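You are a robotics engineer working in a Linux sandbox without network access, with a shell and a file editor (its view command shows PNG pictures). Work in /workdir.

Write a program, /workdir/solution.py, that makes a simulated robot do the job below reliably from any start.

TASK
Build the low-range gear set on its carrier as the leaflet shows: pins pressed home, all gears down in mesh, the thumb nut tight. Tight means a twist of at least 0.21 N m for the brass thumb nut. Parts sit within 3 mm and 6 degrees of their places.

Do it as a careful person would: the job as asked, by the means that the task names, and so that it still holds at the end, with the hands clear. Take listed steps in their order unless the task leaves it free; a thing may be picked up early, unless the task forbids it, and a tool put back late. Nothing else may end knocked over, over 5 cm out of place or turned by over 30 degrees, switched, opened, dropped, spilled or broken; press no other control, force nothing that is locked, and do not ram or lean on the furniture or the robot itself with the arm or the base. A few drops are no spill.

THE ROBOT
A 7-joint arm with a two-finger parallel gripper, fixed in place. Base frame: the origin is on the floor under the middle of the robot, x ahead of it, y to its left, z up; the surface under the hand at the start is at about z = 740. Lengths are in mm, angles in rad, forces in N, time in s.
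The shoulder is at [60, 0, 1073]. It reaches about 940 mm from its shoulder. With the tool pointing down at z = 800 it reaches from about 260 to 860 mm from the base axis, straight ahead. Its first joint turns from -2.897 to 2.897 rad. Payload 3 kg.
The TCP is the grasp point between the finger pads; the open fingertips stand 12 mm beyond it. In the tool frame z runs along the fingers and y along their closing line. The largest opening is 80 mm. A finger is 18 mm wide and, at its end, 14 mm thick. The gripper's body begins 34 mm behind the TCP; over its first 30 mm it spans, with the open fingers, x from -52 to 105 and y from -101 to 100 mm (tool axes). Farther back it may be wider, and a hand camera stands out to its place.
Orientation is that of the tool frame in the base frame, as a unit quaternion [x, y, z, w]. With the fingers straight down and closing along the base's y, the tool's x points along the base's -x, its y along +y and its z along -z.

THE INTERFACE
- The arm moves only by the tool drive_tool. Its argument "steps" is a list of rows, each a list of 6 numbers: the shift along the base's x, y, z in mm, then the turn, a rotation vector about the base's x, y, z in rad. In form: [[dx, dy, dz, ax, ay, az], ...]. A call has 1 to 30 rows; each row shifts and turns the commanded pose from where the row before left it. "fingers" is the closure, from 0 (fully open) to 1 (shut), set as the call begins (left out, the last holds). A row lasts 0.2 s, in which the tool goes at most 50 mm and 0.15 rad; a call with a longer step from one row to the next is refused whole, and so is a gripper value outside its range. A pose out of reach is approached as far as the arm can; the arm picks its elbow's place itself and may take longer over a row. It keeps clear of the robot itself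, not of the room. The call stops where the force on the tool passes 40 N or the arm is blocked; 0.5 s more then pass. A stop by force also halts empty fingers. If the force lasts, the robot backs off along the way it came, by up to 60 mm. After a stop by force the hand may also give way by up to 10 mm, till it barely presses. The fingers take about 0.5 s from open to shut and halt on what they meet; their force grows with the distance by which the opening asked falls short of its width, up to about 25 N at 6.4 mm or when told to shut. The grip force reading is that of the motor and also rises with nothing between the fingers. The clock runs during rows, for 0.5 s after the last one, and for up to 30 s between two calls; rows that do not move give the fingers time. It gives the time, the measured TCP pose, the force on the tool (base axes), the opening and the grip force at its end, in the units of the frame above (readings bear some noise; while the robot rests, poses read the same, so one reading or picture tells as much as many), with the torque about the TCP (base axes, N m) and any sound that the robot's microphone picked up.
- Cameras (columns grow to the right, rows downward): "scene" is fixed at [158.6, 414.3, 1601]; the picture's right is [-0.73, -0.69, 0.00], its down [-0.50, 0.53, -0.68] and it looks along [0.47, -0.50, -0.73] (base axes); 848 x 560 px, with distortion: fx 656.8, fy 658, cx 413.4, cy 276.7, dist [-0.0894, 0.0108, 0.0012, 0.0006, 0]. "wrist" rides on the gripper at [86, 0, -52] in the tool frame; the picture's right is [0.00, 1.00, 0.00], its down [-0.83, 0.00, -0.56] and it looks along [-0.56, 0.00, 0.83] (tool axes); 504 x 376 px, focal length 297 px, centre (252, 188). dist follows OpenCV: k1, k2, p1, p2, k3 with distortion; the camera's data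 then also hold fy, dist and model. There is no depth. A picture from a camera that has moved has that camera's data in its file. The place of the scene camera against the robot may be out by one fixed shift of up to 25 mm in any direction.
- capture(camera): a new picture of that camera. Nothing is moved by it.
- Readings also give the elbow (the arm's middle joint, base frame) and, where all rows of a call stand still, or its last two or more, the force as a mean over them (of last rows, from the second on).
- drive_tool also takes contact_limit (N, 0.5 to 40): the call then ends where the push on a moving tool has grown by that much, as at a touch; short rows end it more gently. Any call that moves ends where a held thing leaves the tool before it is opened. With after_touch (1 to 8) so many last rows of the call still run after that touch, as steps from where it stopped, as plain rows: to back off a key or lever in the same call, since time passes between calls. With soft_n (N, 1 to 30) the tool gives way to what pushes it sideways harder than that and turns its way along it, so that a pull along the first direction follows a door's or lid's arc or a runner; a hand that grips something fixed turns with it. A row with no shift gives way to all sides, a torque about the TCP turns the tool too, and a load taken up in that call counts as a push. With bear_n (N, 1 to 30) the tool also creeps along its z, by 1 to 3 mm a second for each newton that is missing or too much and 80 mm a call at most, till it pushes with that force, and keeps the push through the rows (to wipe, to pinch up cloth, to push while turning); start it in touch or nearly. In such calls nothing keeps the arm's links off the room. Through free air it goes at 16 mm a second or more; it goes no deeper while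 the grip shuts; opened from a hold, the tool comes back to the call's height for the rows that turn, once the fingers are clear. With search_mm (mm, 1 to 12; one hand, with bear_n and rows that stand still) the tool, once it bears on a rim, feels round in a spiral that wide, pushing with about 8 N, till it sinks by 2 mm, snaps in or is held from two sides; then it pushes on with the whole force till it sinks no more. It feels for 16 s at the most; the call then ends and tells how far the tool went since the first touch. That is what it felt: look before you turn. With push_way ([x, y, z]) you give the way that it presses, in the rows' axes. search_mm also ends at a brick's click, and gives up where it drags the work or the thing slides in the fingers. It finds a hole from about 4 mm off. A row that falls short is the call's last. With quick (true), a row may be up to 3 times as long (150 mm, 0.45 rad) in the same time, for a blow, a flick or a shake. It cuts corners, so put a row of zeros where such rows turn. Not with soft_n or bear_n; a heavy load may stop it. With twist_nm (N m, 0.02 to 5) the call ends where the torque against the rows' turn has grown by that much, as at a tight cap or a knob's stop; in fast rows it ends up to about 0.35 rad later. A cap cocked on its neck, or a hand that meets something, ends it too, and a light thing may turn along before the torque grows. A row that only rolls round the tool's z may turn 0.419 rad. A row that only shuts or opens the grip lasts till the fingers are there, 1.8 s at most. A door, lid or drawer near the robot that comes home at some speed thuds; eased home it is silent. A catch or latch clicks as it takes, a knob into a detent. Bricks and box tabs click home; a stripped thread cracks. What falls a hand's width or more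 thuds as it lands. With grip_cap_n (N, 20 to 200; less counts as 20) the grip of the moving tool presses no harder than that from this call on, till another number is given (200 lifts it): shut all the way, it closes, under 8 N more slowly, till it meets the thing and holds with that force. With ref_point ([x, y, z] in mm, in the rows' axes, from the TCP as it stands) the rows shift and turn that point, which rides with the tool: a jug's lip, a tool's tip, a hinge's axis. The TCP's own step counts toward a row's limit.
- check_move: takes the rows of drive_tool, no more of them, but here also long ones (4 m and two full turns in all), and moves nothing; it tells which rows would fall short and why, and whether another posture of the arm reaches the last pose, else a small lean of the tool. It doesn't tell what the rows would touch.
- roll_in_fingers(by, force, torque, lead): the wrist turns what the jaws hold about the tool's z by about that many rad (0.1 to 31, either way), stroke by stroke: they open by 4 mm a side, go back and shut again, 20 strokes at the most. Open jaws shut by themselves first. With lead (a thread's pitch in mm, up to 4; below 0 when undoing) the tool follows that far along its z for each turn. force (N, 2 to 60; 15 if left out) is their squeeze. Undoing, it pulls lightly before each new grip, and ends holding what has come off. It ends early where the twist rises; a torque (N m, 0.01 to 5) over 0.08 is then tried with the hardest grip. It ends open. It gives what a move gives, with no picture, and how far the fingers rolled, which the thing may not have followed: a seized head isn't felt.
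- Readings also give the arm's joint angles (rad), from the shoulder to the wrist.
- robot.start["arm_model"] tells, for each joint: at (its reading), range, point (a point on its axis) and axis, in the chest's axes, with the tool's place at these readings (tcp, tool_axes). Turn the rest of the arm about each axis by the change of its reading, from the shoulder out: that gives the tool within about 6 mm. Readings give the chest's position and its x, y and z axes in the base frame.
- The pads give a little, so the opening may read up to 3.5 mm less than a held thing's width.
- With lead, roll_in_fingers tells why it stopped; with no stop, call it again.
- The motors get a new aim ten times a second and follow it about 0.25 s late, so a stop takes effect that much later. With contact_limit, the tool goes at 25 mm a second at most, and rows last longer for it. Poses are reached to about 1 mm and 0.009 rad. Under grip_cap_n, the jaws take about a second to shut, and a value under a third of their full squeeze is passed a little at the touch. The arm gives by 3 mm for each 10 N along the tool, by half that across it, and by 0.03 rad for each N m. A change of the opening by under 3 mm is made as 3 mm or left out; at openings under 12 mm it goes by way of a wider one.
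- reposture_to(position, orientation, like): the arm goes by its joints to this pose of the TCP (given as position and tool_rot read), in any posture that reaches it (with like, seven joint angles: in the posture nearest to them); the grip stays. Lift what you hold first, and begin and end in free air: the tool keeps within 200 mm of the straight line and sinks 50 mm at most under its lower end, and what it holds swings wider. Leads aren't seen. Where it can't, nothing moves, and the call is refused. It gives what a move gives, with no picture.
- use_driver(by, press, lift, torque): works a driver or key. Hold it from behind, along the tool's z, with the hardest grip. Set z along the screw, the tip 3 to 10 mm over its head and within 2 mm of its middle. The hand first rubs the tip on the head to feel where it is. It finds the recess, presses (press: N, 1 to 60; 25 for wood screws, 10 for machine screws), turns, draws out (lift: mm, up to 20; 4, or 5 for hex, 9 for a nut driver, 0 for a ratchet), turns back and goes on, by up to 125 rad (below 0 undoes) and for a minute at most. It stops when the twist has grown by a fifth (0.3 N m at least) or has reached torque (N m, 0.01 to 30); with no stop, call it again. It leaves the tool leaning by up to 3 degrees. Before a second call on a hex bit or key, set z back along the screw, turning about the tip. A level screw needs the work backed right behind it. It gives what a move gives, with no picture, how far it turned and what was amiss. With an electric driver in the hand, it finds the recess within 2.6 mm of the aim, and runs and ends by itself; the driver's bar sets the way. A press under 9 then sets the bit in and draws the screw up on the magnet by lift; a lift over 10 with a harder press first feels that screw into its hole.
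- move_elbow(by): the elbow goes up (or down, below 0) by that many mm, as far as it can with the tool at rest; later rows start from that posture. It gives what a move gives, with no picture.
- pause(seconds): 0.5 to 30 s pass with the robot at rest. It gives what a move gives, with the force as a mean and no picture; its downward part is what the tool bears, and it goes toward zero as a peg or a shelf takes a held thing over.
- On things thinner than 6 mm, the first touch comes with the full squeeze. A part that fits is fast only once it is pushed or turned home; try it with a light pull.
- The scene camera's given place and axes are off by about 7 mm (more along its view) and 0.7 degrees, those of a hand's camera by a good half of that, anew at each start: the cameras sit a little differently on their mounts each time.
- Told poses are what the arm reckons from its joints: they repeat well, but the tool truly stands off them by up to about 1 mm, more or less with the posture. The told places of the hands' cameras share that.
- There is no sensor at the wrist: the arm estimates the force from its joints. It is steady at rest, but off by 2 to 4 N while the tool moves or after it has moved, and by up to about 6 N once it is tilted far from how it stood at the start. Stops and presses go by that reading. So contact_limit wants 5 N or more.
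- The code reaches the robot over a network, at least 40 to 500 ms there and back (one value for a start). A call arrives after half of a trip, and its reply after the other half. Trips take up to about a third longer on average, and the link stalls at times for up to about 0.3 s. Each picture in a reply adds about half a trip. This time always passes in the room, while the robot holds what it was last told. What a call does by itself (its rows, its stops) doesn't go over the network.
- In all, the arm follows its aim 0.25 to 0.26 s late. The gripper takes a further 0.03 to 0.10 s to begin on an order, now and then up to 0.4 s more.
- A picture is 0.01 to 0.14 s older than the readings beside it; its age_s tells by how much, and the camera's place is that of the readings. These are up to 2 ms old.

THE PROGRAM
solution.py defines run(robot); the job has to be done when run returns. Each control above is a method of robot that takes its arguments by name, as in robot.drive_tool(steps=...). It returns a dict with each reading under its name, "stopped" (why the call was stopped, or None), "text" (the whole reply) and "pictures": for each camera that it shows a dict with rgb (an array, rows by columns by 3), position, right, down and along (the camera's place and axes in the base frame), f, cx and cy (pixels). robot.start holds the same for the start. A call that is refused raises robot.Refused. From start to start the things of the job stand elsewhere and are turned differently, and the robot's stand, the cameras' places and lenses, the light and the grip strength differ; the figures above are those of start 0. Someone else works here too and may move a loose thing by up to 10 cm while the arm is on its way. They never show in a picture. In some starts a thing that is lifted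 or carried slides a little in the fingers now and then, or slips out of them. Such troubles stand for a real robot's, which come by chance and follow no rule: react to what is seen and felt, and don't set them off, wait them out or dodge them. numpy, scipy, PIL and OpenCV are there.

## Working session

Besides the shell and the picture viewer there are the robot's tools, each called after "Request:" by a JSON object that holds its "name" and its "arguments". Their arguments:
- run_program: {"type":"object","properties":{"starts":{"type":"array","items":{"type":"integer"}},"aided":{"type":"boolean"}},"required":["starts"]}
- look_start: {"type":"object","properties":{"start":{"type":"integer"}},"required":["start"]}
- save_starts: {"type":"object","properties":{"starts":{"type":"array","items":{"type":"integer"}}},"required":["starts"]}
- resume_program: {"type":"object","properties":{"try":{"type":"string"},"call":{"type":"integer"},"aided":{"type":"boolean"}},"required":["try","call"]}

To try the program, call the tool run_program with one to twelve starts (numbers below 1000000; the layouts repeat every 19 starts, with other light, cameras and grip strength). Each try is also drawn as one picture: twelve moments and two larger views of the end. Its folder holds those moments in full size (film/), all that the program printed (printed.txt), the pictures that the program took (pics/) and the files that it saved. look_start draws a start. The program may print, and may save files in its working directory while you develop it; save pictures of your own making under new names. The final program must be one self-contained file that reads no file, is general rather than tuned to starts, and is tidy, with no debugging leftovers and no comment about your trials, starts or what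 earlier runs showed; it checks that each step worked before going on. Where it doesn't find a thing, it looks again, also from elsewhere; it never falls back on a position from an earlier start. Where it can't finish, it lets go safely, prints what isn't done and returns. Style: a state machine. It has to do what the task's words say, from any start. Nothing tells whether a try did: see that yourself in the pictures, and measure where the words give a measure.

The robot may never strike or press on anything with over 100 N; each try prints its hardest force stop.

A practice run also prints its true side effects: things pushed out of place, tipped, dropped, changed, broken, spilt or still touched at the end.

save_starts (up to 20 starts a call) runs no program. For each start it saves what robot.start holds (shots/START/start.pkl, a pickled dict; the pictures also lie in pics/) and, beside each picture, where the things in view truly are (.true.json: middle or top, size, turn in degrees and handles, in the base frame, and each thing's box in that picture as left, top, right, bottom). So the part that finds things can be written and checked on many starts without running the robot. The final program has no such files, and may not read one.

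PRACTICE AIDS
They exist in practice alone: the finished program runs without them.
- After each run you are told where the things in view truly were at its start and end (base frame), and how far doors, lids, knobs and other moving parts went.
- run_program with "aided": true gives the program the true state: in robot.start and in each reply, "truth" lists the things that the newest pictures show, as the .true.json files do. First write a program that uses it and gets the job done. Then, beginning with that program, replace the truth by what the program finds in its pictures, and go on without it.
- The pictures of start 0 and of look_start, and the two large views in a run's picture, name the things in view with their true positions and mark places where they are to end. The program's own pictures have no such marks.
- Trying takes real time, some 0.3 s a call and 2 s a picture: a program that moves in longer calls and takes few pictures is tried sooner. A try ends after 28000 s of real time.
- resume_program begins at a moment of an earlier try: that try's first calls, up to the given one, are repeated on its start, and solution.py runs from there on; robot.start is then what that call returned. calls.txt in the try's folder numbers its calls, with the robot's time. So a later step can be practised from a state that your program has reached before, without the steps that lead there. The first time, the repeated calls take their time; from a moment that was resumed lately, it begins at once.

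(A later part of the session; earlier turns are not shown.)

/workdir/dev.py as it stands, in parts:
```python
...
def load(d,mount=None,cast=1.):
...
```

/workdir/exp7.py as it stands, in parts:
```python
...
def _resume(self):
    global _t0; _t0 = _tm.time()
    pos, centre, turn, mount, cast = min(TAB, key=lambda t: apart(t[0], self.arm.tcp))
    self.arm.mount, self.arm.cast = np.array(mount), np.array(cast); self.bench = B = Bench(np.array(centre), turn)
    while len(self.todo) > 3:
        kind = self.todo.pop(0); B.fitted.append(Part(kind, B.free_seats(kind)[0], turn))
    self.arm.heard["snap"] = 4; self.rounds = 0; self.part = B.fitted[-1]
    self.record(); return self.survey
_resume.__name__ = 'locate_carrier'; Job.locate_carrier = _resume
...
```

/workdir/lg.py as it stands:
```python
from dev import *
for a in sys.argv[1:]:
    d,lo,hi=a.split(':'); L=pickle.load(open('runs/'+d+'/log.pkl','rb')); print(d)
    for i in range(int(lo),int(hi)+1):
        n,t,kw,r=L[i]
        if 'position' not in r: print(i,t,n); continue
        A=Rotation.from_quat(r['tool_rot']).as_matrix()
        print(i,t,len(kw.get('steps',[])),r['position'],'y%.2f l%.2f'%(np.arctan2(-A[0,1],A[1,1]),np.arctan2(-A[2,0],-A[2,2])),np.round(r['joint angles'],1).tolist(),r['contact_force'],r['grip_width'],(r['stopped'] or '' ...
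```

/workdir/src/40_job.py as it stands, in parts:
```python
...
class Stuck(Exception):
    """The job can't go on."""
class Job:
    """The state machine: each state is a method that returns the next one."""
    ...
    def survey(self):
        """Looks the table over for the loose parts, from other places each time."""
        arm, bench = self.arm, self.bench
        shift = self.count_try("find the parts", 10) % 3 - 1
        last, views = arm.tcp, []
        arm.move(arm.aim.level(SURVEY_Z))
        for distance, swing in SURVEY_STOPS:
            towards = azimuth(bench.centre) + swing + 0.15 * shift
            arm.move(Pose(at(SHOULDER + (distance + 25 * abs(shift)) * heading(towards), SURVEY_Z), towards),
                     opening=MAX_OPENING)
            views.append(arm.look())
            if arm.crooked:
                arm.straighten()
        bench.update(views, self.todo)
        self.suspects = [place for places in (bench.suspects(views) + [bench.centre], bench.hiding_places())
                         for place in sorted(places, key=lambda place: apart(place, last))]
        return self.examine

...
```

```bash
cd /workdir; cat runs/059_*/printed.txt | grep -E "MESH|pop|#[0-9]+ \{|recover|built|Stuck|Error|take_up|inhand|TRIAL" | sed 's/ring play.*best/best/' | cut -c1-130
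```

```text
  50 #24 take_up_play ring gear 3
      #30 {'contact_limit': 8} [348.0, 587.8, 822.4] [-0.6, -0.2, -0.4] 21.2 changed by as much as was aske 
      MESH play [17. 20. 20. 13.] best 0.99 ring 0.27 False
      truth inhand [0.1 0.  0.9] tilt 1
TRIAL hold phase -0.01 819.5 [ 0.5  0.  -0.3] 10.8
      MESH play [ 9. 19. 25. 12.] best 0.99 ring 0.75 False
 198 #73 take_up_play ring gear 3
      MESH play [17. 23. 17. 13.] best 0.36 ring 0.71 True
      #103 {} [94.3, 593.3, 801.0] [-0.2, -1.2, -2.9] 0.0 the held thing left the tool;  
 268 #104 recover ring gear 3
 300 #120 take_up_play ring gear 3
      MESH play [13. 22. 17.  9.] best 0.79 ring 0.53 False
      truth inhand [0.4 0.3 1.2] tilt 1
TRIAL hold phase 0.04 819.2 [-1.8 -2.7  4.1] 10.8
      MESH play [10. 24. 17. -0.] best 0.76 ring 0.14 True
 442 #169 take_up_play ring gear 3
      MESH play [10. 31. 25. 16.] best 0.25 ring 0.51 False
      truth inhand [-0.   0.2  0.8] tilt 1
TRIAL hold phase -0.03 819.8 [ 0.7  0.3 -1.4] 10.8
      MESH play [12. 17. 17. 14.] best 0.19 ring 0.89 False
 582 #218 take_up_play ring gear 3
      MESH play [15. 26. 21. 12.] best 0.63 ring 0.39 False
```

```bash
cd /workdir && python3 lg.py 059_start51:29:32 059_start51:78:81; python3 - <<'E'
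import pickle
L=pickle.load(open('runs/059_start51/log.pkl','rb'))
print(L[31][3]['text'][-400:], L[30][3]['time_s'],L[31][3]['time_s'])
E
```

```text
059_start51
29 take_up_play 2 [347.6, 586.9, 877.2] y2.22 l0.00 [0.9, 0.6, 0.3, 1.8, -0.2, 0.8, -1.0] [-0.5, -1.8, -1.6] 21.2   
30 take_up_play 24 [348.0, 587.8, 822.4] y2.22 l0.00 [0.9, 0.7, 0.2, 1.8, -0.2, 0.7, -1.0] [-0.6, -0.2, -0.4] 21.2  the force on the tool changed b  
31 take_up_play 15 [348.1, 588.2, 822.1] y2.40 l0.00 [0.9, 0.7, 0.3, 1.8, -0.3, 0.7, -1.1] [-0.4, -3.4, 9.4] 21.2   
32 take_up_play 5 [347.5, 586.6, 891.6] y2.40 l0.00 [0.8, 0.6, 0.3, 1.8, -0.2, 0.8, -1.2] [0.3, -1.1, 0.3] 21.2   
059_start51
78 take_up_play 3 [347.8, 586.7, 876.8] y2.23 l-0.00 [1.3, 0.6, -0.2, 1.8, 0.2, 0.8, -1.2] [-0.9, -1.6, -0.6] 20.8   
79 take_up_play 2 [347.6, 586.7, 877.0] y2.23 l-0.00 [1.3, 0.6, -0.2, 1.8, 0.2, 0.8, -1.2] [-0.9, -1.6, -0.8] 20.8   
80 take_up_play 2 [347.6, 586.7, 876.9] y2.23 l-0.00 [1.3, 0.6, -0.2, 1.8, 0.2, 0.8, -1.2] [-1.0, -1.6, -0.7] 20.8   
81 take_up_play 24 [347.8, 587.7, 822.5] y2.23 l-0.00 [1.3, 0.7, -0.2, 1.8, 0.2, 0.7, -1.2] [0.4, -1.2, 3.6] 20.6   
act_force: [-0.4, -3.4, 9.4]
ft_torque: [0.17, -0.12, -0.05]
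grip_width: 21.2
grasp_force: 0.0
joint angles: [0.859, 0.686, 0.279, 1.778, -0.262, 0.721, -1.126]
elbow: [214.2, 212.9, 1266.8]
joints allow a turn about the tool's z of: [3.84, -2.793]
chest position: [-0.0, -0.4, 1073.0]
chest axes: [[1.0, 0.0, 0.0001], [0.0, 1.0, 0.0003], [-0.0001, -0.0003, 1.0]]
stops so far: 1, the hardest at 40 N 1083.9 1087.6
```

```bash
cd /workdir && sed -i 's/self.count_try("find the parts", 10)/self.count_try("find the parts", 8)/' src/40_job.py && cp -r src src_v6 && (sed -n '1,/^_resume.__name__/p' exp7.py | grep -v _t0 | sed 's/self.record(); //'; cat <<'E'
def _fit(self): raise Stuck("test")
Job.fit = _fit
Job.take_up_play = lambda self: self.sight
E
) > exp8.py && cat src/*.py exp8.py > solution.py && python3 -c "import solution"; python3 -m pyflakes solution.py 2>&1 | head; sed -n '42,118p;240,330p' src/20_see.py
```

```text
python3.13: No module named pyflakes
def mosaic(views, name, grid):
    """A colour class on a level grid: its mean and its peak over the views that show each point."""
    seen = np.array([view.sample(view.free, grid) > 0.99 for view in views])
    values = np.array([view.sample(view.classes[name], grid) for view in views]) * seen
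    return (values.sum(0) / np.maximum(seen.sum(0), 1)).astype(np.float32), values.max(0)


def match_rectangle(image, grid, half, turns):
    """The rectangle that is high inside and low around: its middle, turn and contrast."""
    step = grid[0, 1, 1] - grid[0, 0, 1]
    patch = level_grid(np.zeros(3), np.hypot(*half) + 20, step)
    best = (None, 0.0, -np.inf)
    for turn in turns:
        gap = Block(np.zeros(3), 0, half, turn).beside(patch)
        inside, around = (gap < 0) & (gap > -22), (gap > 0) & (gap < 16)
        score = cv2.filter2D(image, -1, (inside / inside.sum() - around / around.sum()).astype(np.float32))
        if score.max() > best[2]:
            best = (grid.reshape(-1, 3)[score.argmax()], turn, score.max())
    return best


def find_table(views, centre, forward):
    """The outline of the mat, and the leaflet's stand on it (or None)."""
    grid = level_grid(at(centre, TABLE_Z), 900, 5.0)
    mat = mosaic(views, "mat", grid)[1]
    _, labels = cv2.connectedComponents(cv2.morphologyEx(
        (mat > 0.6).astype(np.uint8), cv2.MORPH_OPEN, np.ones((5, 5), np.uint8)))
    axes = heading([forward, forward + PI / 2])
    spans = grid[labels == np.bincount(labels.ravel())[1:].argmax() + 1] @ axes.T
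    low, high = np.percentile(spans, [0.05, 99.95], axis=0)
    table = Block(at((low + high) / 2 @ axes, TABLE_Z), TABLE_Z, tuple((high - low) / 2), forward)
    covered = np.where(table.beside(grid) < 0, 1 - mat, 0.4).astype(np.float32)
    middle, turn, contrast = match_rectangle(covered, grid, LEAFLET_HALF, forward + np.arange(-0.5, 0.5, 0.02))
    return table, fit_leaflet(views, middle, turn) if contrast > 0.35 else None


def fit_leaflet(views, middle, turn):
    """Fits the leaflet's stand to the lower edge and the two sides of its sloping face."""
    def model(values):
        back, left = heading(values[2] + np.array([0, PI / 2]))
        front, across = at(values, TABLE_Z) - LEAFLET_HALF[0] * back, LEAFLET_HALF[1] * left
        slope = 2 * LEAFLET_HALF[0] * back + (LEAFLET_Z - TABLE_Z) * UP
        edges = [Edge(np.linspace(front - across, front + across, 80), left, -back, BLUE)]
        edges += [Edge(front + side * across + np.linspace(0, 0.3, 30)[:, None] * slope, slope / 300, side * left, BLUE)
                  for side in (-1, 1)]
        return list(product(views, edges))

    values, _ = fit_edges(model, np.r_[middle[:2], turn], (12, 6, 3, 2), spread=[8, 8, 0.05])
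    return Block(at(values, TABLE_Z), LEAFLET_Z, LEAFLET_HALF, values[2], wedge=True)


def find_rack(views, table, is_open):
    grid = level_grid(at(table.centre, RACK_Z), max(table.half) + 50, 3.0)
    wood = np.where(is_open(grid), mosaic(views, "wood", grid)[0], 0.3).astype(np.float32)
    middle, turn, contrast = match_rectangle(wood, grid, RACK_HALF, np.arange(0, PI, 0.05))
    return fit_rack(views, Block(middle, RACK_Z, RACK_HALF, turn))[0] if contrast > 0.45 else None


def fit_rack(views, rack):
    """Fits the rack's outline: the foot of sides that face the camera, the top of the others."""
    def model(values):
        for view in views:
            for k in range(4):
                out, along = heading(values[2] + k * PI / 2 + np.array([0, PI / 2]))
                middle = at(values, RACK_Z) + RACK_HALF[k % 2] * out
                if (view.place - rack.centre) @ heading(rack.turn + k * PI / 2) > RACK_HALF[k % 2]:
                    middle[2] = TABLE_Z
                points = middle + np.linspace(-0.9, 0.9, 30)[:, None] * RACK_HALF[1 - k % 2] * along
                yield view, Edge(points, along, out, BLUE)

    values, share = fit_edges(model, np.r_[rack.centre[:2], rack.turn], (10, 6, 3, 2), spread=[5, 5, 0.05])
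    return Block(at(values, RACK_Z), RACK_Z, RACK_HALF, values[2]), share


# ---------------------------------------------------------------- finding parts


def slot_foot(rack, slot):
    return at(rack.centre + slot * heading(rack.turn), RACK_FLOOR)


def is_racked(views, pin):
    """Whether a pin stands in its slot, which would show as a dark hole if it didn't."""
    points = at(pin.foot, RACK_Z) + np.array([2.5, 15])[:, None, None] * spokes(12)
    lights = [view.sample(view.rgb, points).mean(2) for view in views if view.sample(view.free, points).all()]
    return bool(lights) and np.median([hole.mean() / np.median(wood) for hole, wood in lights]) > 0.46


def discount_rack(view, rack):
    """Marks the bare wood of the rack's top as holding nothing."""
    top = view.free * (view.cover(rack.corners(-1)[16:]) if rack else 0)
    if top.sum() > 500:
        view.compare(np.ones_like(view.rgb) * np.median(view.rgb[top > 0], 0), top)


def peaks(score, least, gap):
    """Indices of the separate peaks of a score map."""
    tops = (score >= cv2.dilate(score, np.ones((gap, gap), np.uint8))) & (score > least)
    return [tuple(index) for index in np.argwhere(tops)]


def face_scores(view, finish, face, grid):
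    """How well a level ring-shaped face fits at each point of a grid."""
    step = grid[0, 1, 1] - grid[0, 0, 1]
    inner, outer = face
    radius = np.linalg.norm(level_grid(np.zeros(3), outer + 8, step), axis=-1)
    on = (radius > inner + 0.5) & (radius < outer - 0.5)
    rim = on & (radius > outer - 4)
    around = (radius > outer + 1.5) & (radius < outer + 7)
    bore = radius < 0.72 * inner
    zones = ((0.5, on), (0.5, rim), (-0.8, around), (-0.6, bore))
    kernel = sum(weight * zone / max(zone.sum(), 1) for weight, zone in zones)
    seen = view.sample(view.free, grid)
    image = view.sample(view.classes[finish], grid) * seen + 0.5 * (1 - seen)
    return cv2.filter2D(image, -1, kernel.astype(np.float32))


def find_by_face(view, kind, centre, half):
    """Upright parts of a kind within `half` of a centre, by their top faces."""
    grid = level_grid(at(centre, TABLE_Z + kind.height), half + 75, 1.25)
    score = face_scores(view, kind.finish, kind.face, grid)
    parts = [Part(kind, at(grid[index], TABLE_Z), 0.0, score[index]) for index in peaks(score, 0.3, 15)]
    if kind is CROSS:
        turns = np.arange(0, PI / 2, 0.015)
        for part in parts:
            near = level_grid(part.foot + EYE_HEIGHT * UP, 70, 1.0)
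            eyes = np.array([pin_places(part.foot, turn) for turn in turns]) - near[0, 0]
            fits = map_coordinates(face_scores(view, "steel", EYE_FACE, near), eyes.T[:2], order=1).mean(0)
            part.turn, part.score = turns[fits.argmax()], 0.25 * part.score + 0.75 * fits.max()
    return parts


def outline(view, kind, foot, axis):
    """The convex pixel outlines of a part's cylinders."""
    across = np.linalg.svd(axis[None])[2][1:]
    ring = spokes(24)[:, :2] @ across
    return [cv2.convexHull(view.project(np.vstack([foot + low * axis + radius * ring,
                                                   foot + high * axis + radius * ring])).astype(np.float32))[:, 0]
            for radius, low, high in kind.body]


def match_outline(view, image, kind, foot, axis, slack):
    """Shifts a part by up to `slack` till its outline best covers a class: its foot and the contrast."""
    hulls = outline(view, kind, foot, axis)
    scale = view.focal[0] / np.linalg.norm(foot - view.place)
    band, play = int(max(2, 3 * scale)), int(slack * scale) + 1
    corner = np.floor(np.vstack(hulls).min(0)).astype(int) - band - 1
    size = np.ceil(np.vstack(hulls).max(0)).astype(int) + band + 2 - corner
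    inside = np.zeros(size[::-1], np.uint8)
    for hull in hulls:
        cv2.fillConvexPoly(inside, np.round((hull - corner) * 16).astype(np.int32), 1, shift=4)
    around = cv2.dilate(inside, disc(2 * band + 1)) - inside
    kernel = (inside / inside.sum() - around / around.sum()).astype(np.float32)
    window = cv2.warpAffine(image, np.c_[np.eye(2), play - corner], tuple((size + 2 * play).tolist()))
    _, contrast, _, where = cv2.minMaxLoc(cv2.matchTemplate(window, kernel, cv2.TM_CCORR))
    middle = foot + kind.height / 2 * axis
    return foot + view.lift(view.project(middle) + np.array(where) - play, middle[2]) - middle, contrast


def find_by_outline(view, kind, centre, half):
    image = view.classes[kind.finish] * view.free
    grid = level_grid(at(centre, TABLE_Z + kind.height / 2), half + 20, 2.0)
    parts = []
    for index in peaks(cv2.GaussianBlur(view.sample(image, grid), (0, 0), 3), 0.35, 9):
        foot, contrast = match_outline(view, image, kind, at(grid[index], TABLE_Z), UP, 14)
        parts.append(Part(kind, foot, 0.0, contrast))
    return parts
```

Request:
{"name": "resume_program", "arguments": {"try": "057_start51", "call": 549}}

```text
start 51: the program ran to its end; ended at 1100 s after 38 calls; force stops 0; side effects: none; picture: runs/060_start51/film.png
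truly, at the start (base frame, mm): bronze bush middle [445.0, 424.0, 756.0], turned -117.0 degrees; planet gear middle [332.0, 403.0, 750.0], turned -135.0 degrees; bronze bush middle [548.0, 609.0, 756.0], turned 44.0 degrees; planet gear middle [705.0, 483.0, 750.0], turned -33.0 degrees; bronze bush middle [456.0, 365.0, 756.0], turned 49.0 degrees; planet gear middle [356.0, 286.0, 750.0], turned -40.0 degrees; bronze bush middle [510.0, 652.0, 756.0], turned 62.0 degrees; planet gear middle [671.0, 402.0, 750.0], turned -178.0 degrees; thrust bearing middle [471.0, 691.0, 745.0], turned 19.0 degrees; sun gear middle [58.0, 760.0, 750.0], turned 113.0 degrees; ring gear middle [178.0, 648.0, 750.0], turned -41.0 degrees; carrier cross middle [393.0, 736.0, 752.0], turned 126.0 degrees; planet pin middle [519.0, 564.0, 770.0], turned -44.0 degrees; planet pin middle [551.0, 534.0, 770.0], turned -44.0 degrees; planet pin middle [582.0, 503.0, 770.0], turned -44.0 degrees; planet pin middle [614.0, 473.0, 770.0], turned -44.0 degrees
truly, at the end (base frame, mm): bronze bush middle [346.0, 547.0, 796.0], turned 95.0 degrees; planet gear middle [306.0, 588.0, 800.0], turned -8.0 degrees; bronze bush middle [307.0, 587.0, 796.0], turned -180.0 degrees; planet gear middle [347.0, 627.0, 800.0], turned 89.0 degrees; planet gear middle [387.0, 586.0, 800.0], turned -95.0 degrees; bronze bush middle [347.0, 627.0, 796.0], turned 96.0 degrees; planet gear middle [346.0, 546.0, 800.0], turned 38.0 degrees; sun gear middle [347.0, 587.0, 800.0], turned 159.0 degrees; ring gear middle [112.0, 629.0, 750.0], turned -127.0 degrees; carrier cross middle [393.0, 736.0, 752.0], turned 126.0 degrees; planet pin middle [387.0, 587.0, 796.0], turned -123.0 degrees; planet pin middle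 [347.0, 547.0, 796.0], turned -166.0 degrees; planet pin middle [347.0, 627.0, 796.0], turned -1.0 degrees; planet pin middle [307.0, 587.0, 796.0], turned 124.0 degrees; brass thumb nut middle [192.0, 795.0, 748.0], turned -27.0 degrees
Stopped: test. Not done: 1 x ring gear to fit, 1 x carrier cross to fit, 1 x thumb nut to fit.
```

```bash
cd /workdir; cat runs/060_*/printed.txt; cat src/*.py > solution.py; python3 -c "import solution"; awk 'length>120{print FNR}' solution.py; grep -n "print(\|open(\|import " solution.py
```

```text
Stopped: test. Not done: 1 x ring gear to fit, 1 x carrier cross to fit, 1 x thumb nut to fit.
5:import re
6:from collections import Counter, namedtuple
7:from contextlib import suppress
8:from dataclasses import dataclass, field, replace
9:from functools import cache, cached_property
10:from itertools import product
12:import cv2
13:import numpy as np
14:from scipy.ndimage import gaussian_filter1d, map_coordinates
15:from scipy.optimize import least_squares
16:from scipy.spatial.transform import Rotation
518:    wood = np.where(is_open(grid), mosaic(views, "wood", grid)[0], 0.3).astype(np.float32)
982:    def is_open(self, points):
990:        return self.is_open(point) and np.linalg.norm(point - view.place) < 560 and not hidden
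1722:        print("The gear set is built.")
1735:        print(f"Stopped: {why}. Not done: {', '.join(left)}.")
```

Request:
{"name": "run_program", "arguments": {"starts": [52,53,54,55,56]}}

```text
start 52: the program ran to its end; ended at 1240 s after 592 calls; force stops 0; side effects: none; picture: runs/061_start52/film.png
truly, at the start (base frame, mm): bronze bush middle [741.0, 155.0, 756.0], turned 160.0 degrees; planet gear middle [451.0, -20.0, 750.0], turned 178.0 degrees; bronze bush middle [463.0, -83.0, 756.0], turned 44.0 degrees; planet gear middle [491.0, -283.0, 750.0], turned -134.0 degrees; bronze bush middle [447.0, 36.0, 756.0], turned -27.0 degrees; planet gear middle [634.0, -24.0, 750.0], turned -51.0 degrees; bronze bush middle [593.0, -276.0, 756.0], turned 1.0 degrees; planet gear middle [642.0, -345.0, 750.0], turned 77.0 degrees; thrust bearing middle [702.0, 250.0, 745.0], turned 178.0 degrees; sun gear middle [469.0, 114.0, 750.0], turned 144.0 degrees; ring gear middle [529.0, 360.0, 750.0], turned -59.0 degrees; carrier cross middle [572.0, 553.0, 752.0], turned -121.0 degrees; planet pin middle [702.0, -23.0, 770.0], turned -91.0 degrees; planet pin middle [701.0, -67.0, 770.0], turned -91.0 degrees; planet pin middle [701.0, -111.0, 770.0], turned -91.0 degrees; planet pin middle [700.0, -155.0, 770.0], turned -91.0 degrees
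truly, at the end (base frame, mm): planet gear middle [639.0, 92.0, 800.0], turned 113.0 degrees; planet gear middle [582.0, 148.0, 800.0], turned 25.0 degrees; planet gear middle [638.0, 148.0, 800.0], turned -157.0 degrees; planet gear middle [582.0, 91.0, 800.0], turned -63.0 degrees; sun gear middle [610.0, 120.0, 800.0], turned -128.0 degrees; ring gear middle [611.0, 119.0, 800.0], turned -9.0 degrees; carrier cross middle [610.0, 120.0, 824.0], turned -91.0 degrees; planet pin middle [638.0, 148.0, 796.0], turned -46.0 degrees; planet pin middle [582.0, 148.0, 796.0], turned 81.0 degrees; planet pin middle [638.0, 92.0, 796.0], turned -101.0 degrees; planet pin middle [582.0, 92.0, 796.0], turned 126.0 degrees; brass thumb nut middle [610.0, 120.0, 844.0], turned 176.0 degrees; pin holder middle [701.0, -89.0, 750.0], turned -91.0 degrees; leaflet middle [919.0, 120.0, 873.0], turned -90.0 degrees
The gear set is built.

start 53: the program ran to its end; ended at 1358 s after 664 calls; force stops 0; side effects: none; picture: runs/061_start53/film.png
truly, at the start (base frame, mm): bronze bush middle [689.0, -416.0, 756.0], turned -40.0 degrees; planet gear middle [437.0, 87.0, 750.0], turned -122.0 degrees; bronze bush middle [500.0, -278.0, 756.0], turned -138.0 degrees; planet gear middle [516.0, -97.0, 750.0], turned 144.0 degrees; bronze bush middle [578.0, -386.0, 756.0], turned -55.0 degrees; planet gear middle [443.0, -337.0, 750.0], turned 148.0 degrees; bronze bush middle [581.0, -239.0, 756.0], turned -169.0 degrees; planet gear middle [632.0, -202.0, 750.0], turned 106.0 degrees; thrust bearing middle [762.0, 173.0, 745.0], turned -103.0 degrees; sun gear middle [390.0, 221.0, 750.0], turned 149.0 degrees; ring gear middle [644.0, 187.0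, 750.0], turned -89.0 degrees; carrier cross middle [569.0, 328.0, 752.0], turned 156.0 degrees; planet pin middle [724.0, -138.0, 770.0], turned -70.0 degrees; planet pin middle [739.0, -179.0, 770.0], turned -70.0 degrees; planet pin middle [754.0, -220.0, 770.0], turned -70.0 degrees; planet pin middle [770.0, -262.0, 770.0], turned -70.0 degrees
truly, at the end (base frame, mm): bronze bush middle [582.0, 48.0, 796.0], turned 127.0 degrees; planet gear middle [638.0, 48.0, 800.0], turned -94.0 degrees; planet gear middle [582.0, 49.0, 800.0], turned -117.0 degrees; planet gear middle [581.0, -8.0, 800.0], turned 14.0 degrees; planet gear middle [638.0, -8.0, 800.0], turned 83.0 degrees; sun gear middle [610.0, 20.0, 800.0], turned -154.0 degrees; ring gear middle [609.0, 21.0, 800.0], turned -101.0 degrees; carrier cross middle [610.0, 20.0, 824.0], turned 180.0 degrees; planet pin middle [582.0, 48.0, 796.0], turned 78.0 degrees; planet pin middle [582.0, -8.0, 796.0], turned 144.0 degrees; planet pin middle [638.0, -8.0, 796.0], turned -99.0 degrees; planet pin middle [638.0, 48.0, 796.0], turned -10.0 degrees; brass thumb nut middle [610.0, 20.0, 844.0], turned -10.0 degrees; leaflet middle [921.0, 22.0, 873.0], turned -89.0 degrees; pin holder middle [747.0, -200.0, 750.0], turned -70.0 degrees
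The gear set is built.

start 54: the program ran to its end; ended at 1482 s after 650 calls; force stops 0; side effects: none; picture: runs/061_start54/film.png
truly, at the start (base frame, mm): bronze bush middle [714.0, -164.0, 756.0], turned -155.0 degrees; planet gear middle [563.0, -147.0, 750.0], turned -149.0 degrees; bronze bush middle [510.0, -315.0, 756.0], turned -58.0 degrees; planet gear middle [563.0, -26.0, 750.0], turned 150.0 degrees; bronze bush middle [376.0, -19.0, 756.0], turned 46.0 degrees; planet gear middle [638.0, -101.0, 750.0], turned -48.0 degrees; bronze bush middle [486.0, 20.0, 756.0], turned 179.0 degrees; planet gear middle [456.0, 92.0, 750.0], turned 121.0 degrees; thrust bearing middle [694.0, 326.0, 745.0], turned 76.0 degrees; sun gear middle [715.0, 509.0, 750.0], turned -82.0 degrees; ring gear middle [510.0, 301.0, 750.0], turned -180.0 degrees; carrier cross middle [518.0, 554.0, 752.0], turned -118.0 degrees; planet pin middle [737.0, 35.0, 770.0], turned -91.0 degrees; planet pin middle [736.0, -9.0, 770.0], turned -91.0 degrees; planet pin middle [736.0, -53.0, 770.0], turned -91.0 degrees; planet pin middle [735.0, -97.0, 770.0], turned -91.0 degrees
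truly, at the end (base frame, mm): bronze bush middle [582.0, 148.0, 796.0], turned -4.0 degrees; planet gear middle [581.0, 149.0, 800.0], turned 1.0 degrees; planet gear middle [638.0, 149.0, 800.0], turned 161.0 degrees; planet gear middle [638.0, 92.0, 800.0], turned -88.0 degrees; planet gear middle [581.0, 92.0, 800.0], turned -46.0 degrees; sun gear middle [610.0, 120.0, 800.0], turned -114.0 degrees; ring gear middle [610.0, 121.0, 800.0], turned -125.0 degrees; carrier cross middle [610.0, 120.0, 824.0], turned -90.0 degrees; planet pin middle [582.0, 148.0, 796.0], turned 11.0 degrees; planet pin middle [638.0, 148.0, 796.0], turned -9.0 degrees; planet pin middle [582.0, 92.0, 796.0], turned 146.0 degrees; planet pin middle [638.0, 92.0, 796.0], turned -101.0 degrees; brass thumb nut middle [610.0, 120.0, 844.0], turned 154.0 degrees; pin holder middle [736.0, -31.0, 750.0], turned -91.0 degrees; leaflet middle [900.0, 100.0, 873.0], turned -90.0 degrees
The gear set is built.

start 55: the program ran to its end; ended at 1282 s after 665 calls; force stops 1, the hardest at 40 N; side effects: none; picture: runs/061_start55/film.png
truly, at the start (base frame, mm): bronze bush middle [773.0, 18.0, 756.0], turned 96.0 degrees; planet gear middle [539.0, -137.0, 750.0], turned 20.0 degrees; bronze bush middle [486.0, 18.0, 756.0], turned -81.0 degrees; planet gear middle [468.0, 86.0, 750.0], turned 86.0 degrees; bronze bush middle [813.0, -223.0, 756.0], turned -103.0 degrees; planet gear middle [617.0, -103.0, 750.0], turned 176.0 degrees; bronze bush middle [698.0, -414.0, 756.0], turned 158.0 degrees; planet gear middle [614.0, -353.0, 750.0], turned 73.0 degrees; thrust bearing middle [709.0, 260.0, 745.0], turned -112.0 degrees; sun gear middle [721.0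, 180.0, 750.0], turned -100.0 degrees; ring gear middle [557.0, 222.0, 750.0], turned -104.0 degrees; carrier cross middle [803.0, 368.0, 752.0], turned 127.0 degrees; planet pin middle [717.0, -121.0, 770.0], turned -99.0 degrees; planet pin middle [710.0, -165.0, 770.0], turned -99.0 degrees; planet pin middle [703.0, -208.0, 770.0], turned -99.0 degrees; planet pin middle [696.0, -251.0, 770.0], turned -99.0 degrees
truly, at the end (base frame, mm): planet gear middle [582.0, 48.0, 800.0], turned 136.0 degrees; planet gear middle [638.0, -9.0, 800.0], turned -2.0 degrees; planet gear middle [638.0, 48.0, 800.0], turned -114.0 degrees; bronze bush middle [582.0, -8.0, 796.0], turned 87.0 degrees; planet gear middle [582.0, -9.0, 800.0], turned -22.0 degrees; sun gear middle [610.0, 20.0, 800.0], turned -6.0 degrees; ring gear middle [610.0, 19.0, 800.0], turned -42.0 degrees; carrier cross middle [610.0, 20.0, 824.0], turned -90.0 degrees; planet pin middle [638.0, 48.0, 796.0], turned -34.0 degrees; planet pin middle [582.0, 48.0, 796.0], turned 77.0 degrees; planet pin middle [582.0, -8.0, 796.0], turned -169.0 degrees; planet pin middle [638.0, -8.0, 796.0], turned -100.0 degrees; brass thumb nut middle [610.0, 20.0, 844.0], turned 78.0 degrees; pin holder middle [707.0, -185.0, 750.0], turned -99.0 degrees; leaflet middle [923.0, 23.0, 873.0], turned -89.0 degrees
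The gear set is built.

start 56: the program ran to its end; ended at 1444 s after 736 calls; force stops 2, the hardest at 40 N; side effects: none; picture: runs/061_start56/film.png
truly, at the start (base frame, mm): bronze bush middle [609.0, -337.0, 756.0], turned 173.0 degrees; planet gear middle [559.0, -77.0, 750.0], turned 146.0 degrees; bronze bush middle [373.0, 60.0, 756.0], turned 84.0 degrees; planet gear middle [407.0, 131.0, 750.0], turned 167.0 degrees; bronze bush middle [360.0, -43.0, 756.0], turned 72.0 degrees; planet gear middle [397.0, -173.0, 750.0], turned -71.0 degrees; bronze bush middle [824.0, -196.0, 756.0], turned -75.0 degrees; planet gear middle [697.0, -245.0, 750.0], turned 165.0 degrees; thrust bearing middle [708.0, 103.0, 745.0], turned -74.0 degrees; sun gear middle [726.0, 368.0, 750.0], turned 84.0 degrees; ring gear middle [567.0, 285.0, 750.0], turned -152.0 degrees; carrier cross middle [522.0, 437.0, 752.0], turned -105.0 degrees; planet pin middle [692.0, -40.0, 770.0], turned -109.0 degrees; planet pin middle [678.0, -82.0, 770.0], turned -109.0 degrees; planet pin middle [664.0, -124.0, 770.0], turned -109.0 degrees; planet pin middle [650.0, -165.0, 770.0], turned -109.0 degrees
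truly, at the end (base frame, mm): planet gear middle [589.0, 98.0, 800.0], turned 122.0 degrees; planet gear middle [532.0, 98.0, 800.0], turned -100.0 degrees; planet gear middle [588.0, 42.0, 800.0], turned -101.0 degrees; planet gear middle [532.0, 41.0, 800.0], turned 14.0 degrees; sun gear middle [560.0, 70.0, 800.0], turned 149.0 degrees; ring gear middle [561.0, 69.0, 800.0], turned -90.0 degrees; carrier cross middle [560.0, 70.0, 824.0], turned -90.0 degrees; planet pin middle [588.0, 98.0, 796.0], turned -57.0 degrees; planet pin middle [532.0, 98.0, 796.0], turned 12.0 degrees; planet pin middle [532.0, 42.0, 796.0], turned 80.0 degrees; planet pin middle [588.0, 42.0, 796.0], turned 78.0 degrees; brass thumb nut middle [560.0, 70.0, 844.0], turned -55.0 degrees; pin holder middle [671.0, -107.0, 750.0], turned -109.0 degrees; leaflet middle [869.0, 70.0, 873.0], turned -90.0 degrees
The gear set is built.
```

View /workdir/runs/061_start56/film.png

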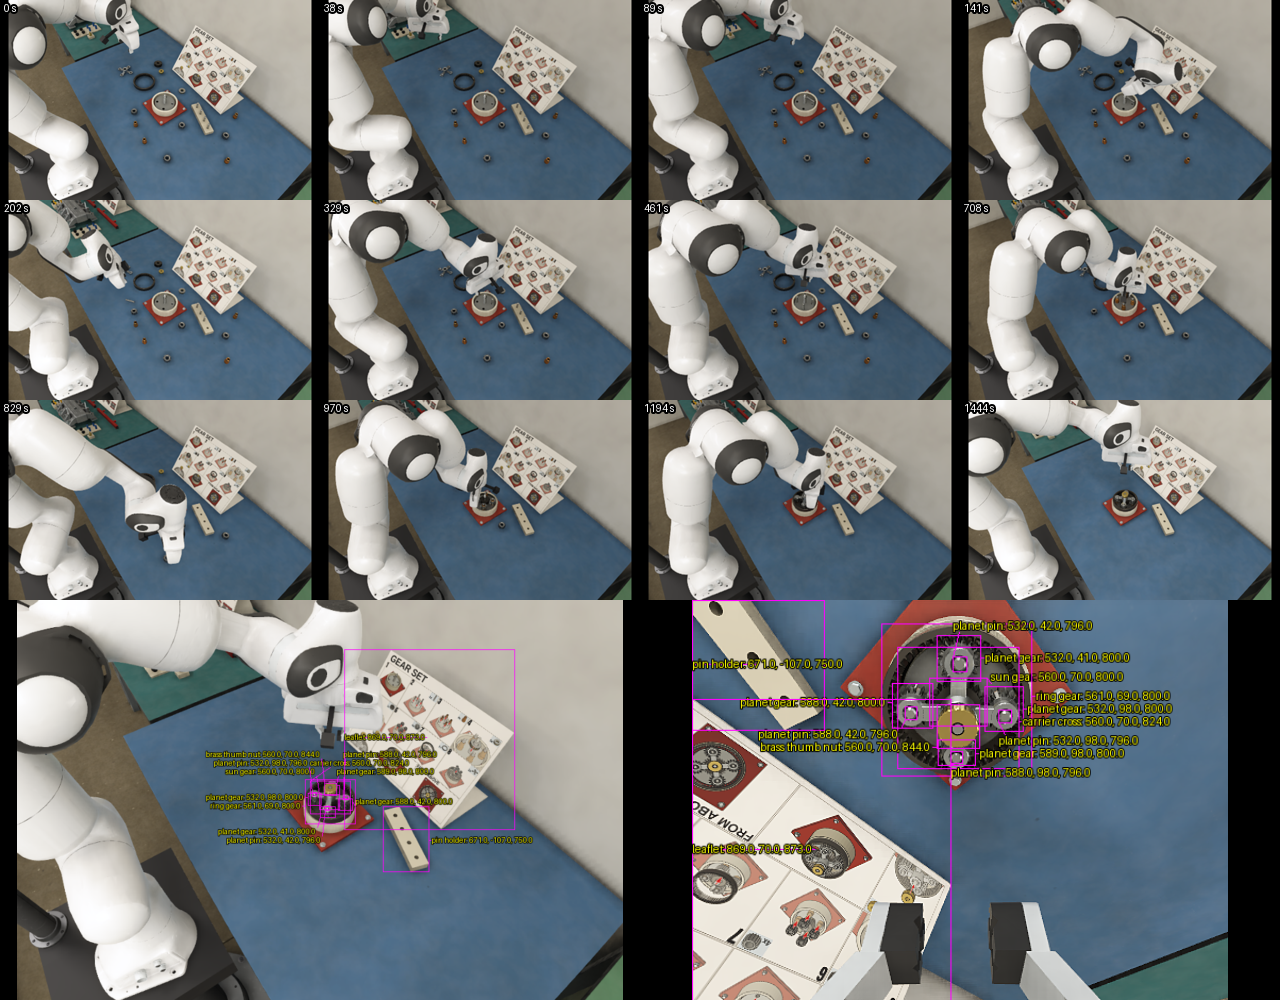

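```bash
cd /workdir && cat > t39.py <<'E'
import glob,json,sys,numpy as np
for d in sorted(sum([glob.glob('runs/%s_*'%a) for a in sys.argv[1:]],[])):
    P=[(int(f.split('/')[-1].split('_')[0]),json.load(open(f))) for f in glob.glob(d+'/pics/*_wrist.json')]; P.sort(key=lambda x:x[0])
    z=np.array([p['position'][2] for _,p in P]); hi=np.abs(z-1082)<4
    S=[P[k][0] for k in range(len(P)-6) if hi[k:k+7].all() and not (k and hi[k-1])]
    print(d,len(P),'surveys at',S)
E
python3 t39.py 061
```

```text
runs/061_start52 120 surveys at [26]
runs/061_start53 129 surveys at [26]
runs/061_start54 132 surveys at [26, 319]
runs/061_start55 136 surveys at [26, 502, 529]
runs/061_start56 140 surveys at [26, 65]
```

Request:
{"name": "run_program", "arguments": {"starts": [57,58,59,60,61]}}

```text
start 57: the program ran to its end; ended at 1505 s after 658 calls; force stops 0; side effects: none; picture: runs/062_start57/film.png
truly, at the start (base frame, mm): bronze bush middle [613.0, -1.0, 756.0], turned -48.0 degrees; planet gear middle [551.0, -362.0, 750.0], turned -82.0 degrees; bronze bush middle [381.0, -489.0, 756.0], turned -157.0 degrees; planet gear middle [758.0, -387.0, 750.0], turned 75.0 degrees; bronze bush middle [700.0, -235.0, 756.0], turned -68.0 degrees; planet gear middle [517.0, -435.0, 750.0], turned -171.0 degrees; bronze bush middle [485.0, -271.0, 756.0], turned -154.0 degrees; planet gear middle [590.0, -524.0, 750.0], turned -164.0 degrees; thrust bearing middle [709.0, -84.0, 745.0], turned 118.0 degrees; sun gear middle [836.0, 193.0, 750.0], turned -79.0 degrees; ring gear middle [398.0, 2.0, 750.0], turned 122.0 degrees; carrier cross middle [599.0, 235.0, 752.0], turned 126.0 degrees; planet pin middle [654.0, -329.0, 770.0], turned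 -91.0 degrees; planet pin middle [653.0, -373.0, 770.0], turned -91.0 degrees; planet pin middle [652.0, -417.0, 770.0], turned -91.0 degrees; planet pin middle [652.0, -461.0, 770.0], turned -91.0 degrees
truly, at the end (base frame, mm): planet gear middle [532.0, -159.0, 800.0], turned -170.0 degrees; planet gear middle [589.0, -102.0, 800.0], turned 50.0 degrees; planet gear middle [589.0, -158.0, 800.0], turned 166.0 degrees; planet gear middle [532.0, -102.0, 800.0], turned 6.0 degrees; sun gear middle [560.0, -130.0, 800.0], turned -117.0 degrees; ring gear middle [561.0, -130.0, 800.0], turned 127.0 degrees; carrier cross middle [560.0, -130.0, 824.0], turned 90.0 degrees; planet pin middle [588.0, -102.0, 796.0], turned -9.0 degrees; planet pin middle [532.0, -102.0, 796.0], turned 79.0 degrees; planet pin middle [532.0, -158.0, 796.0], turned -160.0 degrees; planet pin middle [588.0, -158.0, 796.0], turned -97.0 degrees; brass thumb nut middle [560.0, -130.0, 844.0], turned 176.0 degrees; leaflet middle [862.0, -119.0, 873.0], turned -88.0 degrees; pin holder middle [653.0, -395.0, 750.0], turned -91.0 degrees
The gear set is built.

start 58: the program ran to its end; ended at 1350 s after 666 calls; force stops 0; side effects: none; picture: runs/062_start58/film.png
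truly, at the start (base frame, mm): bronze bush middle [487.0, 311.0, 756.0], turned -99.0 degrees; planet gear middle [792.0, 145.0, 750.0], turned -77.0 degrees; bronze bush middle [493.0, 655.0, 756.0], turned 23.0 degrees; planet gear middle [557.0, 410.0, 750.0], turned -131.0 degrees; bronze bush middle [820.0, 293.0, 756.0], turned 124.0 degrees; planet gear middle [465.0, 221.0, 750.0], turned 55.0 degrees; bronze bush middle [552.0, 108.0, 756.0], turned -30.0 degrees; planet gear middle [625.0, 446.0, 750.0], turned -116.0 degrees; thrust bearing middle [207.0, 709.0, 745.0], turned -101.0 degrees; sun gear middle [440.0, 706.0, 750.0], turned -133.0 degrees; ring gear middle [307.0, 629.0, 750.0], turned 132.0 degrees; carrier cross middle [159.0, 809.0, 752.0], turned -45.0 degrees; planet pin middle [639.0, 362.0, 770.0], turned -56.0 degrees; planet pin middle [664.0, 325.0, 770.0], turned -56.0 degrees; planet pin middle [689.0, 289.0, 770.0], turned -56.0 degrees; planet pin middle [714.0, 253.0, 770.0], turned -56.0 degrees
truly, at the end (base frame, mm): bronze bush middle [493.0, 481.0, 796.0], turned -144.0 degrees; planet gear middle [453.0, 441.0, 800.0], turned 147.0 degrees; planet gear middle [453.0, 521.0, 800.0], turned -167.0 degrees; planet gear middle [493.0, 481.0, 800.0], turned 34.0 degrees; planet gear middle [413.0, 480.0, 800.0], turned 12.0 degrees; sun gear middle [453.0, 481.0, 800.0], turned -89.0 degrees; ring gear middle [453.0, 481.0, 800.0], turned -160.0 degrees; carrier cross middle [453.0, 481.0, 824.0], turned 135.0 degrees; planet pin middle [453.0, 441.0, 796.0], turned -173.0 degrees; planet pin middle [453.0, 521.0, 796.0], turned 11.0 degrees; planet pin middle [413.0, 481.0, 796.0], turned 124.0 degrees; planet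 pin middle [493.0, 481.0, 796.0], turned -67.0 degrees; brass thumb nut middle [453.0, 481.0, 844.0], turned -127.0 degrees; leaflet middle [671.0, 699.0, 873.0], turned -45.0 degrees; pin holder middle [677.0, 306.0, 750.0], turned -56.0 degrees
The gear set is built.

start 59: the program ran to its end; ended at 1224 s after 621 calls; force stops 0; side effects: none; picture: runs/062_start59/film.png
truly, at the start (base frame, mm): bronze bush middle [606.0, -365.0, 756.0], turned 13.0 degrees; planet gear middle [579.0, -498.0, 750.0], turned -132.0 degrees; bronze bush middle [443.0, -501.0, 756.0], turned -169.0 degrees; planet gear middle [731.0, -334.0, 750.0], turned -17.0 degrees; bronze bush middle [520.0, -292.0, 756.0], turned -150.0 degrees; planet gear middle [444.0, -363.0, 750.0], turned 45.0 degrees; bronze bush middle [734.0, -161.0, 756.0], turned 113.0 degrees; planet gear middle [577.0, -310.0, 750.0], turned -57.0 degrees; thrust bearing middle [722.0, -78.0, 745.0], turned -41.0 degrees; sun gear middle [797.0, 204.0, 750.0], turned 134.0 degrees; ring gear middle [479.0, 42.0, 750.0], turned 133.0 degrees; carrier cross middle [526.0, 204.0, 752.0], turned 100.0 degrees; planet pin middle [670.0, -289.0, 770.0], turned -90.0 degrees; planet pin middle [670.0, -333.0, 770.0], turned -90.0 degrees; planet pin middle [670.0, -377.0, 770.0], turned -90.0 degrees; planet pin middle [670.0, -421.0, 770.0], turned -90.0 degrees
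truly, at the end (base frame, mm): planet gear middle [532.0, -159.0, 800.0], turned 150.0 degrees; planet gear middle [532.0, -102.0, 800.0], turned 35.0 degrees; planet gear middle [589.0, -102.0, 800.0], turned 123.0 degrees; planet gear middle [589.0, -158.0, 800.0], turned -77.0 degrees; sun gear middle [560.0, -130.0, 800.0], turned 119.0 degrees; ring gear middle [561.0, -131.0, 800.0], turned 129.0 degrees; carrier cross middle [560.0, -130.0, 824.0], turned 90.0 degrees; planet pin middle [532.0, -102.0, 796.0], turned 69.0 degrees; planet pin middle [532.0, -158.0, 796.0], turned 171.0 degrees; planet pin middle [588.0, -158.0, 796.0], turned -101.0 degrees; planet pin middle [588.0, -102.0, 796.0], turned -11.0 degrees; brass thumb nut middle [560.0, -130.0, 844.0], turned 17.0 degrees; leaflet middle [874.0, -126.0, 873.0], turned -89.0 degrees; pin holder middle [670.0, -355.0, 750.0], turned -90.0 degrees
The gear set is built.

start 60: the program ran to its end; ended at 1783 s after 814 calls; force stops 2, the hardest at 40 N; side effects: none; picture: runs/062_start60/film.png
truly, at the start (base frame, mm): bronze bush middle [576.0, -193.0, 756.0], turned -49.0 degrees; planet gear middle [467.0, -39.0, 750.0], turned 166.0 degrees; bronze bush middle [506.0, -169.0, 756.0], turned -87.0 degrees; planet gear middle [782.0, 26.0, 750.0], turned 82.0 degrees; bronze bush middle [634.0, -173.0, 756.0], turned -179.0 degrees; planet gear middle [496.0, -107.0, 750.0], turned 175.0 degrees; bronze bush middle [671.0, -214.0, 756.0], turned 5.0 degrees; planet gear middle [604.0, -428.0, 750.0], turned 83.0 degrees; thrust bearing middle [891.0, 288.0, 745.0], turned 71.0 degrees; sun gear middle [707.0, 198.0, 750.0], turned 130.0 degrees; ring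 gear middle [586.0, 191.0, 750.0], turned -91.0 degrees; carrier cross middle [636.0, 415.0, 752.0], turned 38.0 degrees; planet pin middle [757.0, -142.0, 770.0], turned -84.0 degrees; planet pin middle [762.0, -185.0, 770.0], turned -84.0 degrees; planet pin middle [767.0, -229.0, 770.0], turned -84.0 degrees; planet pin middle [771.0, -273.0, 770.0], turned -84.0 degrees
truly, at the end (base frame, mm): planet gear middle [638.0, -8.0, 800.0], turned 120.0 degrees; planet gear middle [639.0, 48.0, 800.0], turned 117.0 degrees; planet gear middle [582.0, 48.0, 800.0], turned -59.0 degrees; planet gear middle [582.0, -9.0, 800.0], turned 10.0 degrees; sun gear middle [610.0, 20.0, 800.0], turned -147.0 degrees; ring gear middle [611.0, 19.0, 800.0], turned -27.0 degrees; carrier cross middle [610.0, 20.0, 824.0], turned 90.0 degrees; planet pin middle [638.0, 48.0, 796.0], turned -29.0 degrees; planet pin middle [582.0, 48.0, 796.0], turned 79.0 degrees; planet pin middle [638.0, -8.0, 796.0], turned -101.0 degrees; planet pin middle [582.0, -8.0, 796.0], turned 117.0 degrees; brass thumb nut middle [610.0, 20.0, 844.0], turned -88.0 degrees; leaflet middle [925.0, 18.0, 873.0], turned -89.0 degrees; pin holder middle [764.0, -207.0, 750.0], turned -84.0 degrees
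The gear set is built.

start 61: the program ran to its end; ended at 1257 s after 593 calls; force stops 1, the hardest at 40 N; side effects: none; picture: runs/062_start61/film.png
truly, at the start (base frame, mm): bronze bush middle [478.0, -356.0, 756.0], turned -87.0 degrees; planet gear middle [504.0, -440.0, 750.0], turned -157.0 degrees; bronze bush middle [699.0, 9.0, 756.0], turned 126.0 degrees; planet gear middle [698.0, -66.0, 750.0], turned 111.0 degrees; bronze bush middle [392.0, -192.0, 756.0], turned -77.0 degrees; planet gear middle [637.0, -442.0, 750.0], turned -108.0 degrees; bronze bush middle [679.0, -283.0, 756.0], turned -30.0 degrees; planet gear middle [403.0, -328.0, 750.0], turned 81.0 degrees; thrust bearing middle [646.0, 222.0, 745.0], turned 8.0 degrees; sun gear middle [707.0, 143.0, 750.0], turned 35.0 degrees; ring gear middle [351.0, 232.0, 750.0], turned -12.0 degrees; carrier cross middle [406.0, 369.0, 752.0], turned 0.0 degrees; planet pin middle [561.0, -222.0, 770.0], turned -89.0 degrees; planet pin middle [562.0, -266.0, 770.0], turned -89.0 degrees; planet pin middle [563.0, -310.0, 770.0], turned -89.0 degrees; planet pin middle [564.0, -354.0, 770.0], turned -89.0 degrees
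truly, at the end (base frame, mm): planet gear middle [588.0, -59.0, 800.0], turned -168.0 degrees; planet gear middle [588.0, -2.0, 800.0], turned 10.0 degrees; planet gear middle [532.0, -2.0, 800.0], turned 58.0 degrees; planet gear middle [532.0, -58.0, 800.0], turned 16.0 degrees; sun gear middle [560.0, -30.0, 800.0], turned 29.0 degrees; ring gear middle [561.0, -31.0, 800.0], turned -51.0 degrees; carrier cross middle [560.0, -30.0, 824.0], turned -90.0 degrees; planet pin middle [588.0, -2.0, 796.0], turned -3.0 degrees; planet pin middle [532.0, -2.0, 796.0], turned 75.0 degrees; planet pin middle [532.0, -58.0, 796.0], turned -169.0 degrees; planet pin middle [588.0, -58.0, 796.0], turned -102.0 degrees; brass thumb nut middle [560.0, -30.0, 844.0], turned 25.0 degrees; leaflet middle [870.0, -34.0, 873.0], turned -92.0 degrees; pin holder middle [563.0, -288.0, 750.0], turned -89.0 degrees
The gear set is built.
```

```bash
cd /workdir; python3 t39.py 062
```

```text
runs/062_start57 125 surveys at [26]
runs/062_start58 122 surveys at [26]
runs/062_start59 124 surveys at [26]
runs/062_start60 167 surveys at [26, 97, 518, 646, 817]
runs/062_start61 119 surveys at [26]
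```

```bash
cd /workdir && cat src/*.py | diff - solution.py && echo same && python -m py_compile solution.py && wc -l solution.py && grep -n "open(\|imwrite\|truth\|np.save\|pickle" solution.py; ls -d runs/06[0-9]_*; for d in runs/061_* runs/062_*; do echo "== $d"; ls $d | head -20; cat $d/printed.txt 2>/dev/null | head -40; done
```

```text
same
1739 solution.py
518:    wood = np.where(is_open(grid), mosaic(views, "wood", grid)[0], 0.3).astype(np.float32)
982:    def is_open(self, points):
990:        return self.is_open(point) and np.linalg.norm(point - view.place) < 560 and not hidden
runs/060_start51
runs/061_start52
runs/061_start53
runs/061_start54
runs/061_start55
runs/061_start56
runs/062_start57
runs/062_start58
runs/062_start59
runs/062_start60
runs/062_start61
== runs/061_start52
calls.txt
film
film.png
pics
printed.txt
solution.py
The gear set is built.
== runs/061_start53
calls.txt
film
film.png
pics
printed.txt
solution.py
The gear set is built.
== runs/061_start54
calls.txt
film
film.png
pics
printed.txt
solution.py
The gear set is built.
== runs/061_start55
calls.txt
film
film.png
pics
printed.txt
solution.py
The gear set is built.
== runs/061_start56
calls.txt
film
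film.png
pics
printed.txt
solution.py
The gear set is built.
== runs/062_start57
calls.txt
film
film.png
pics
printed.txt
solution.py
The gear set is built.
== runs/062_start58
calls.txt
film
film.png
pics
printed.txt
solution.py
The gear set is built.
== runs/062_start59
calls.txt
film
film.png
pics
printed.txt
solution.py
The gear set is built.
== runs/062_start60
calls.txt
film
film.png
pics
printed.txt
solution.py
The gear set is built.
== runs/062_start61
calls.txt
film
film.png
pics
printed.txt
solution.py
The gear set is built.
```

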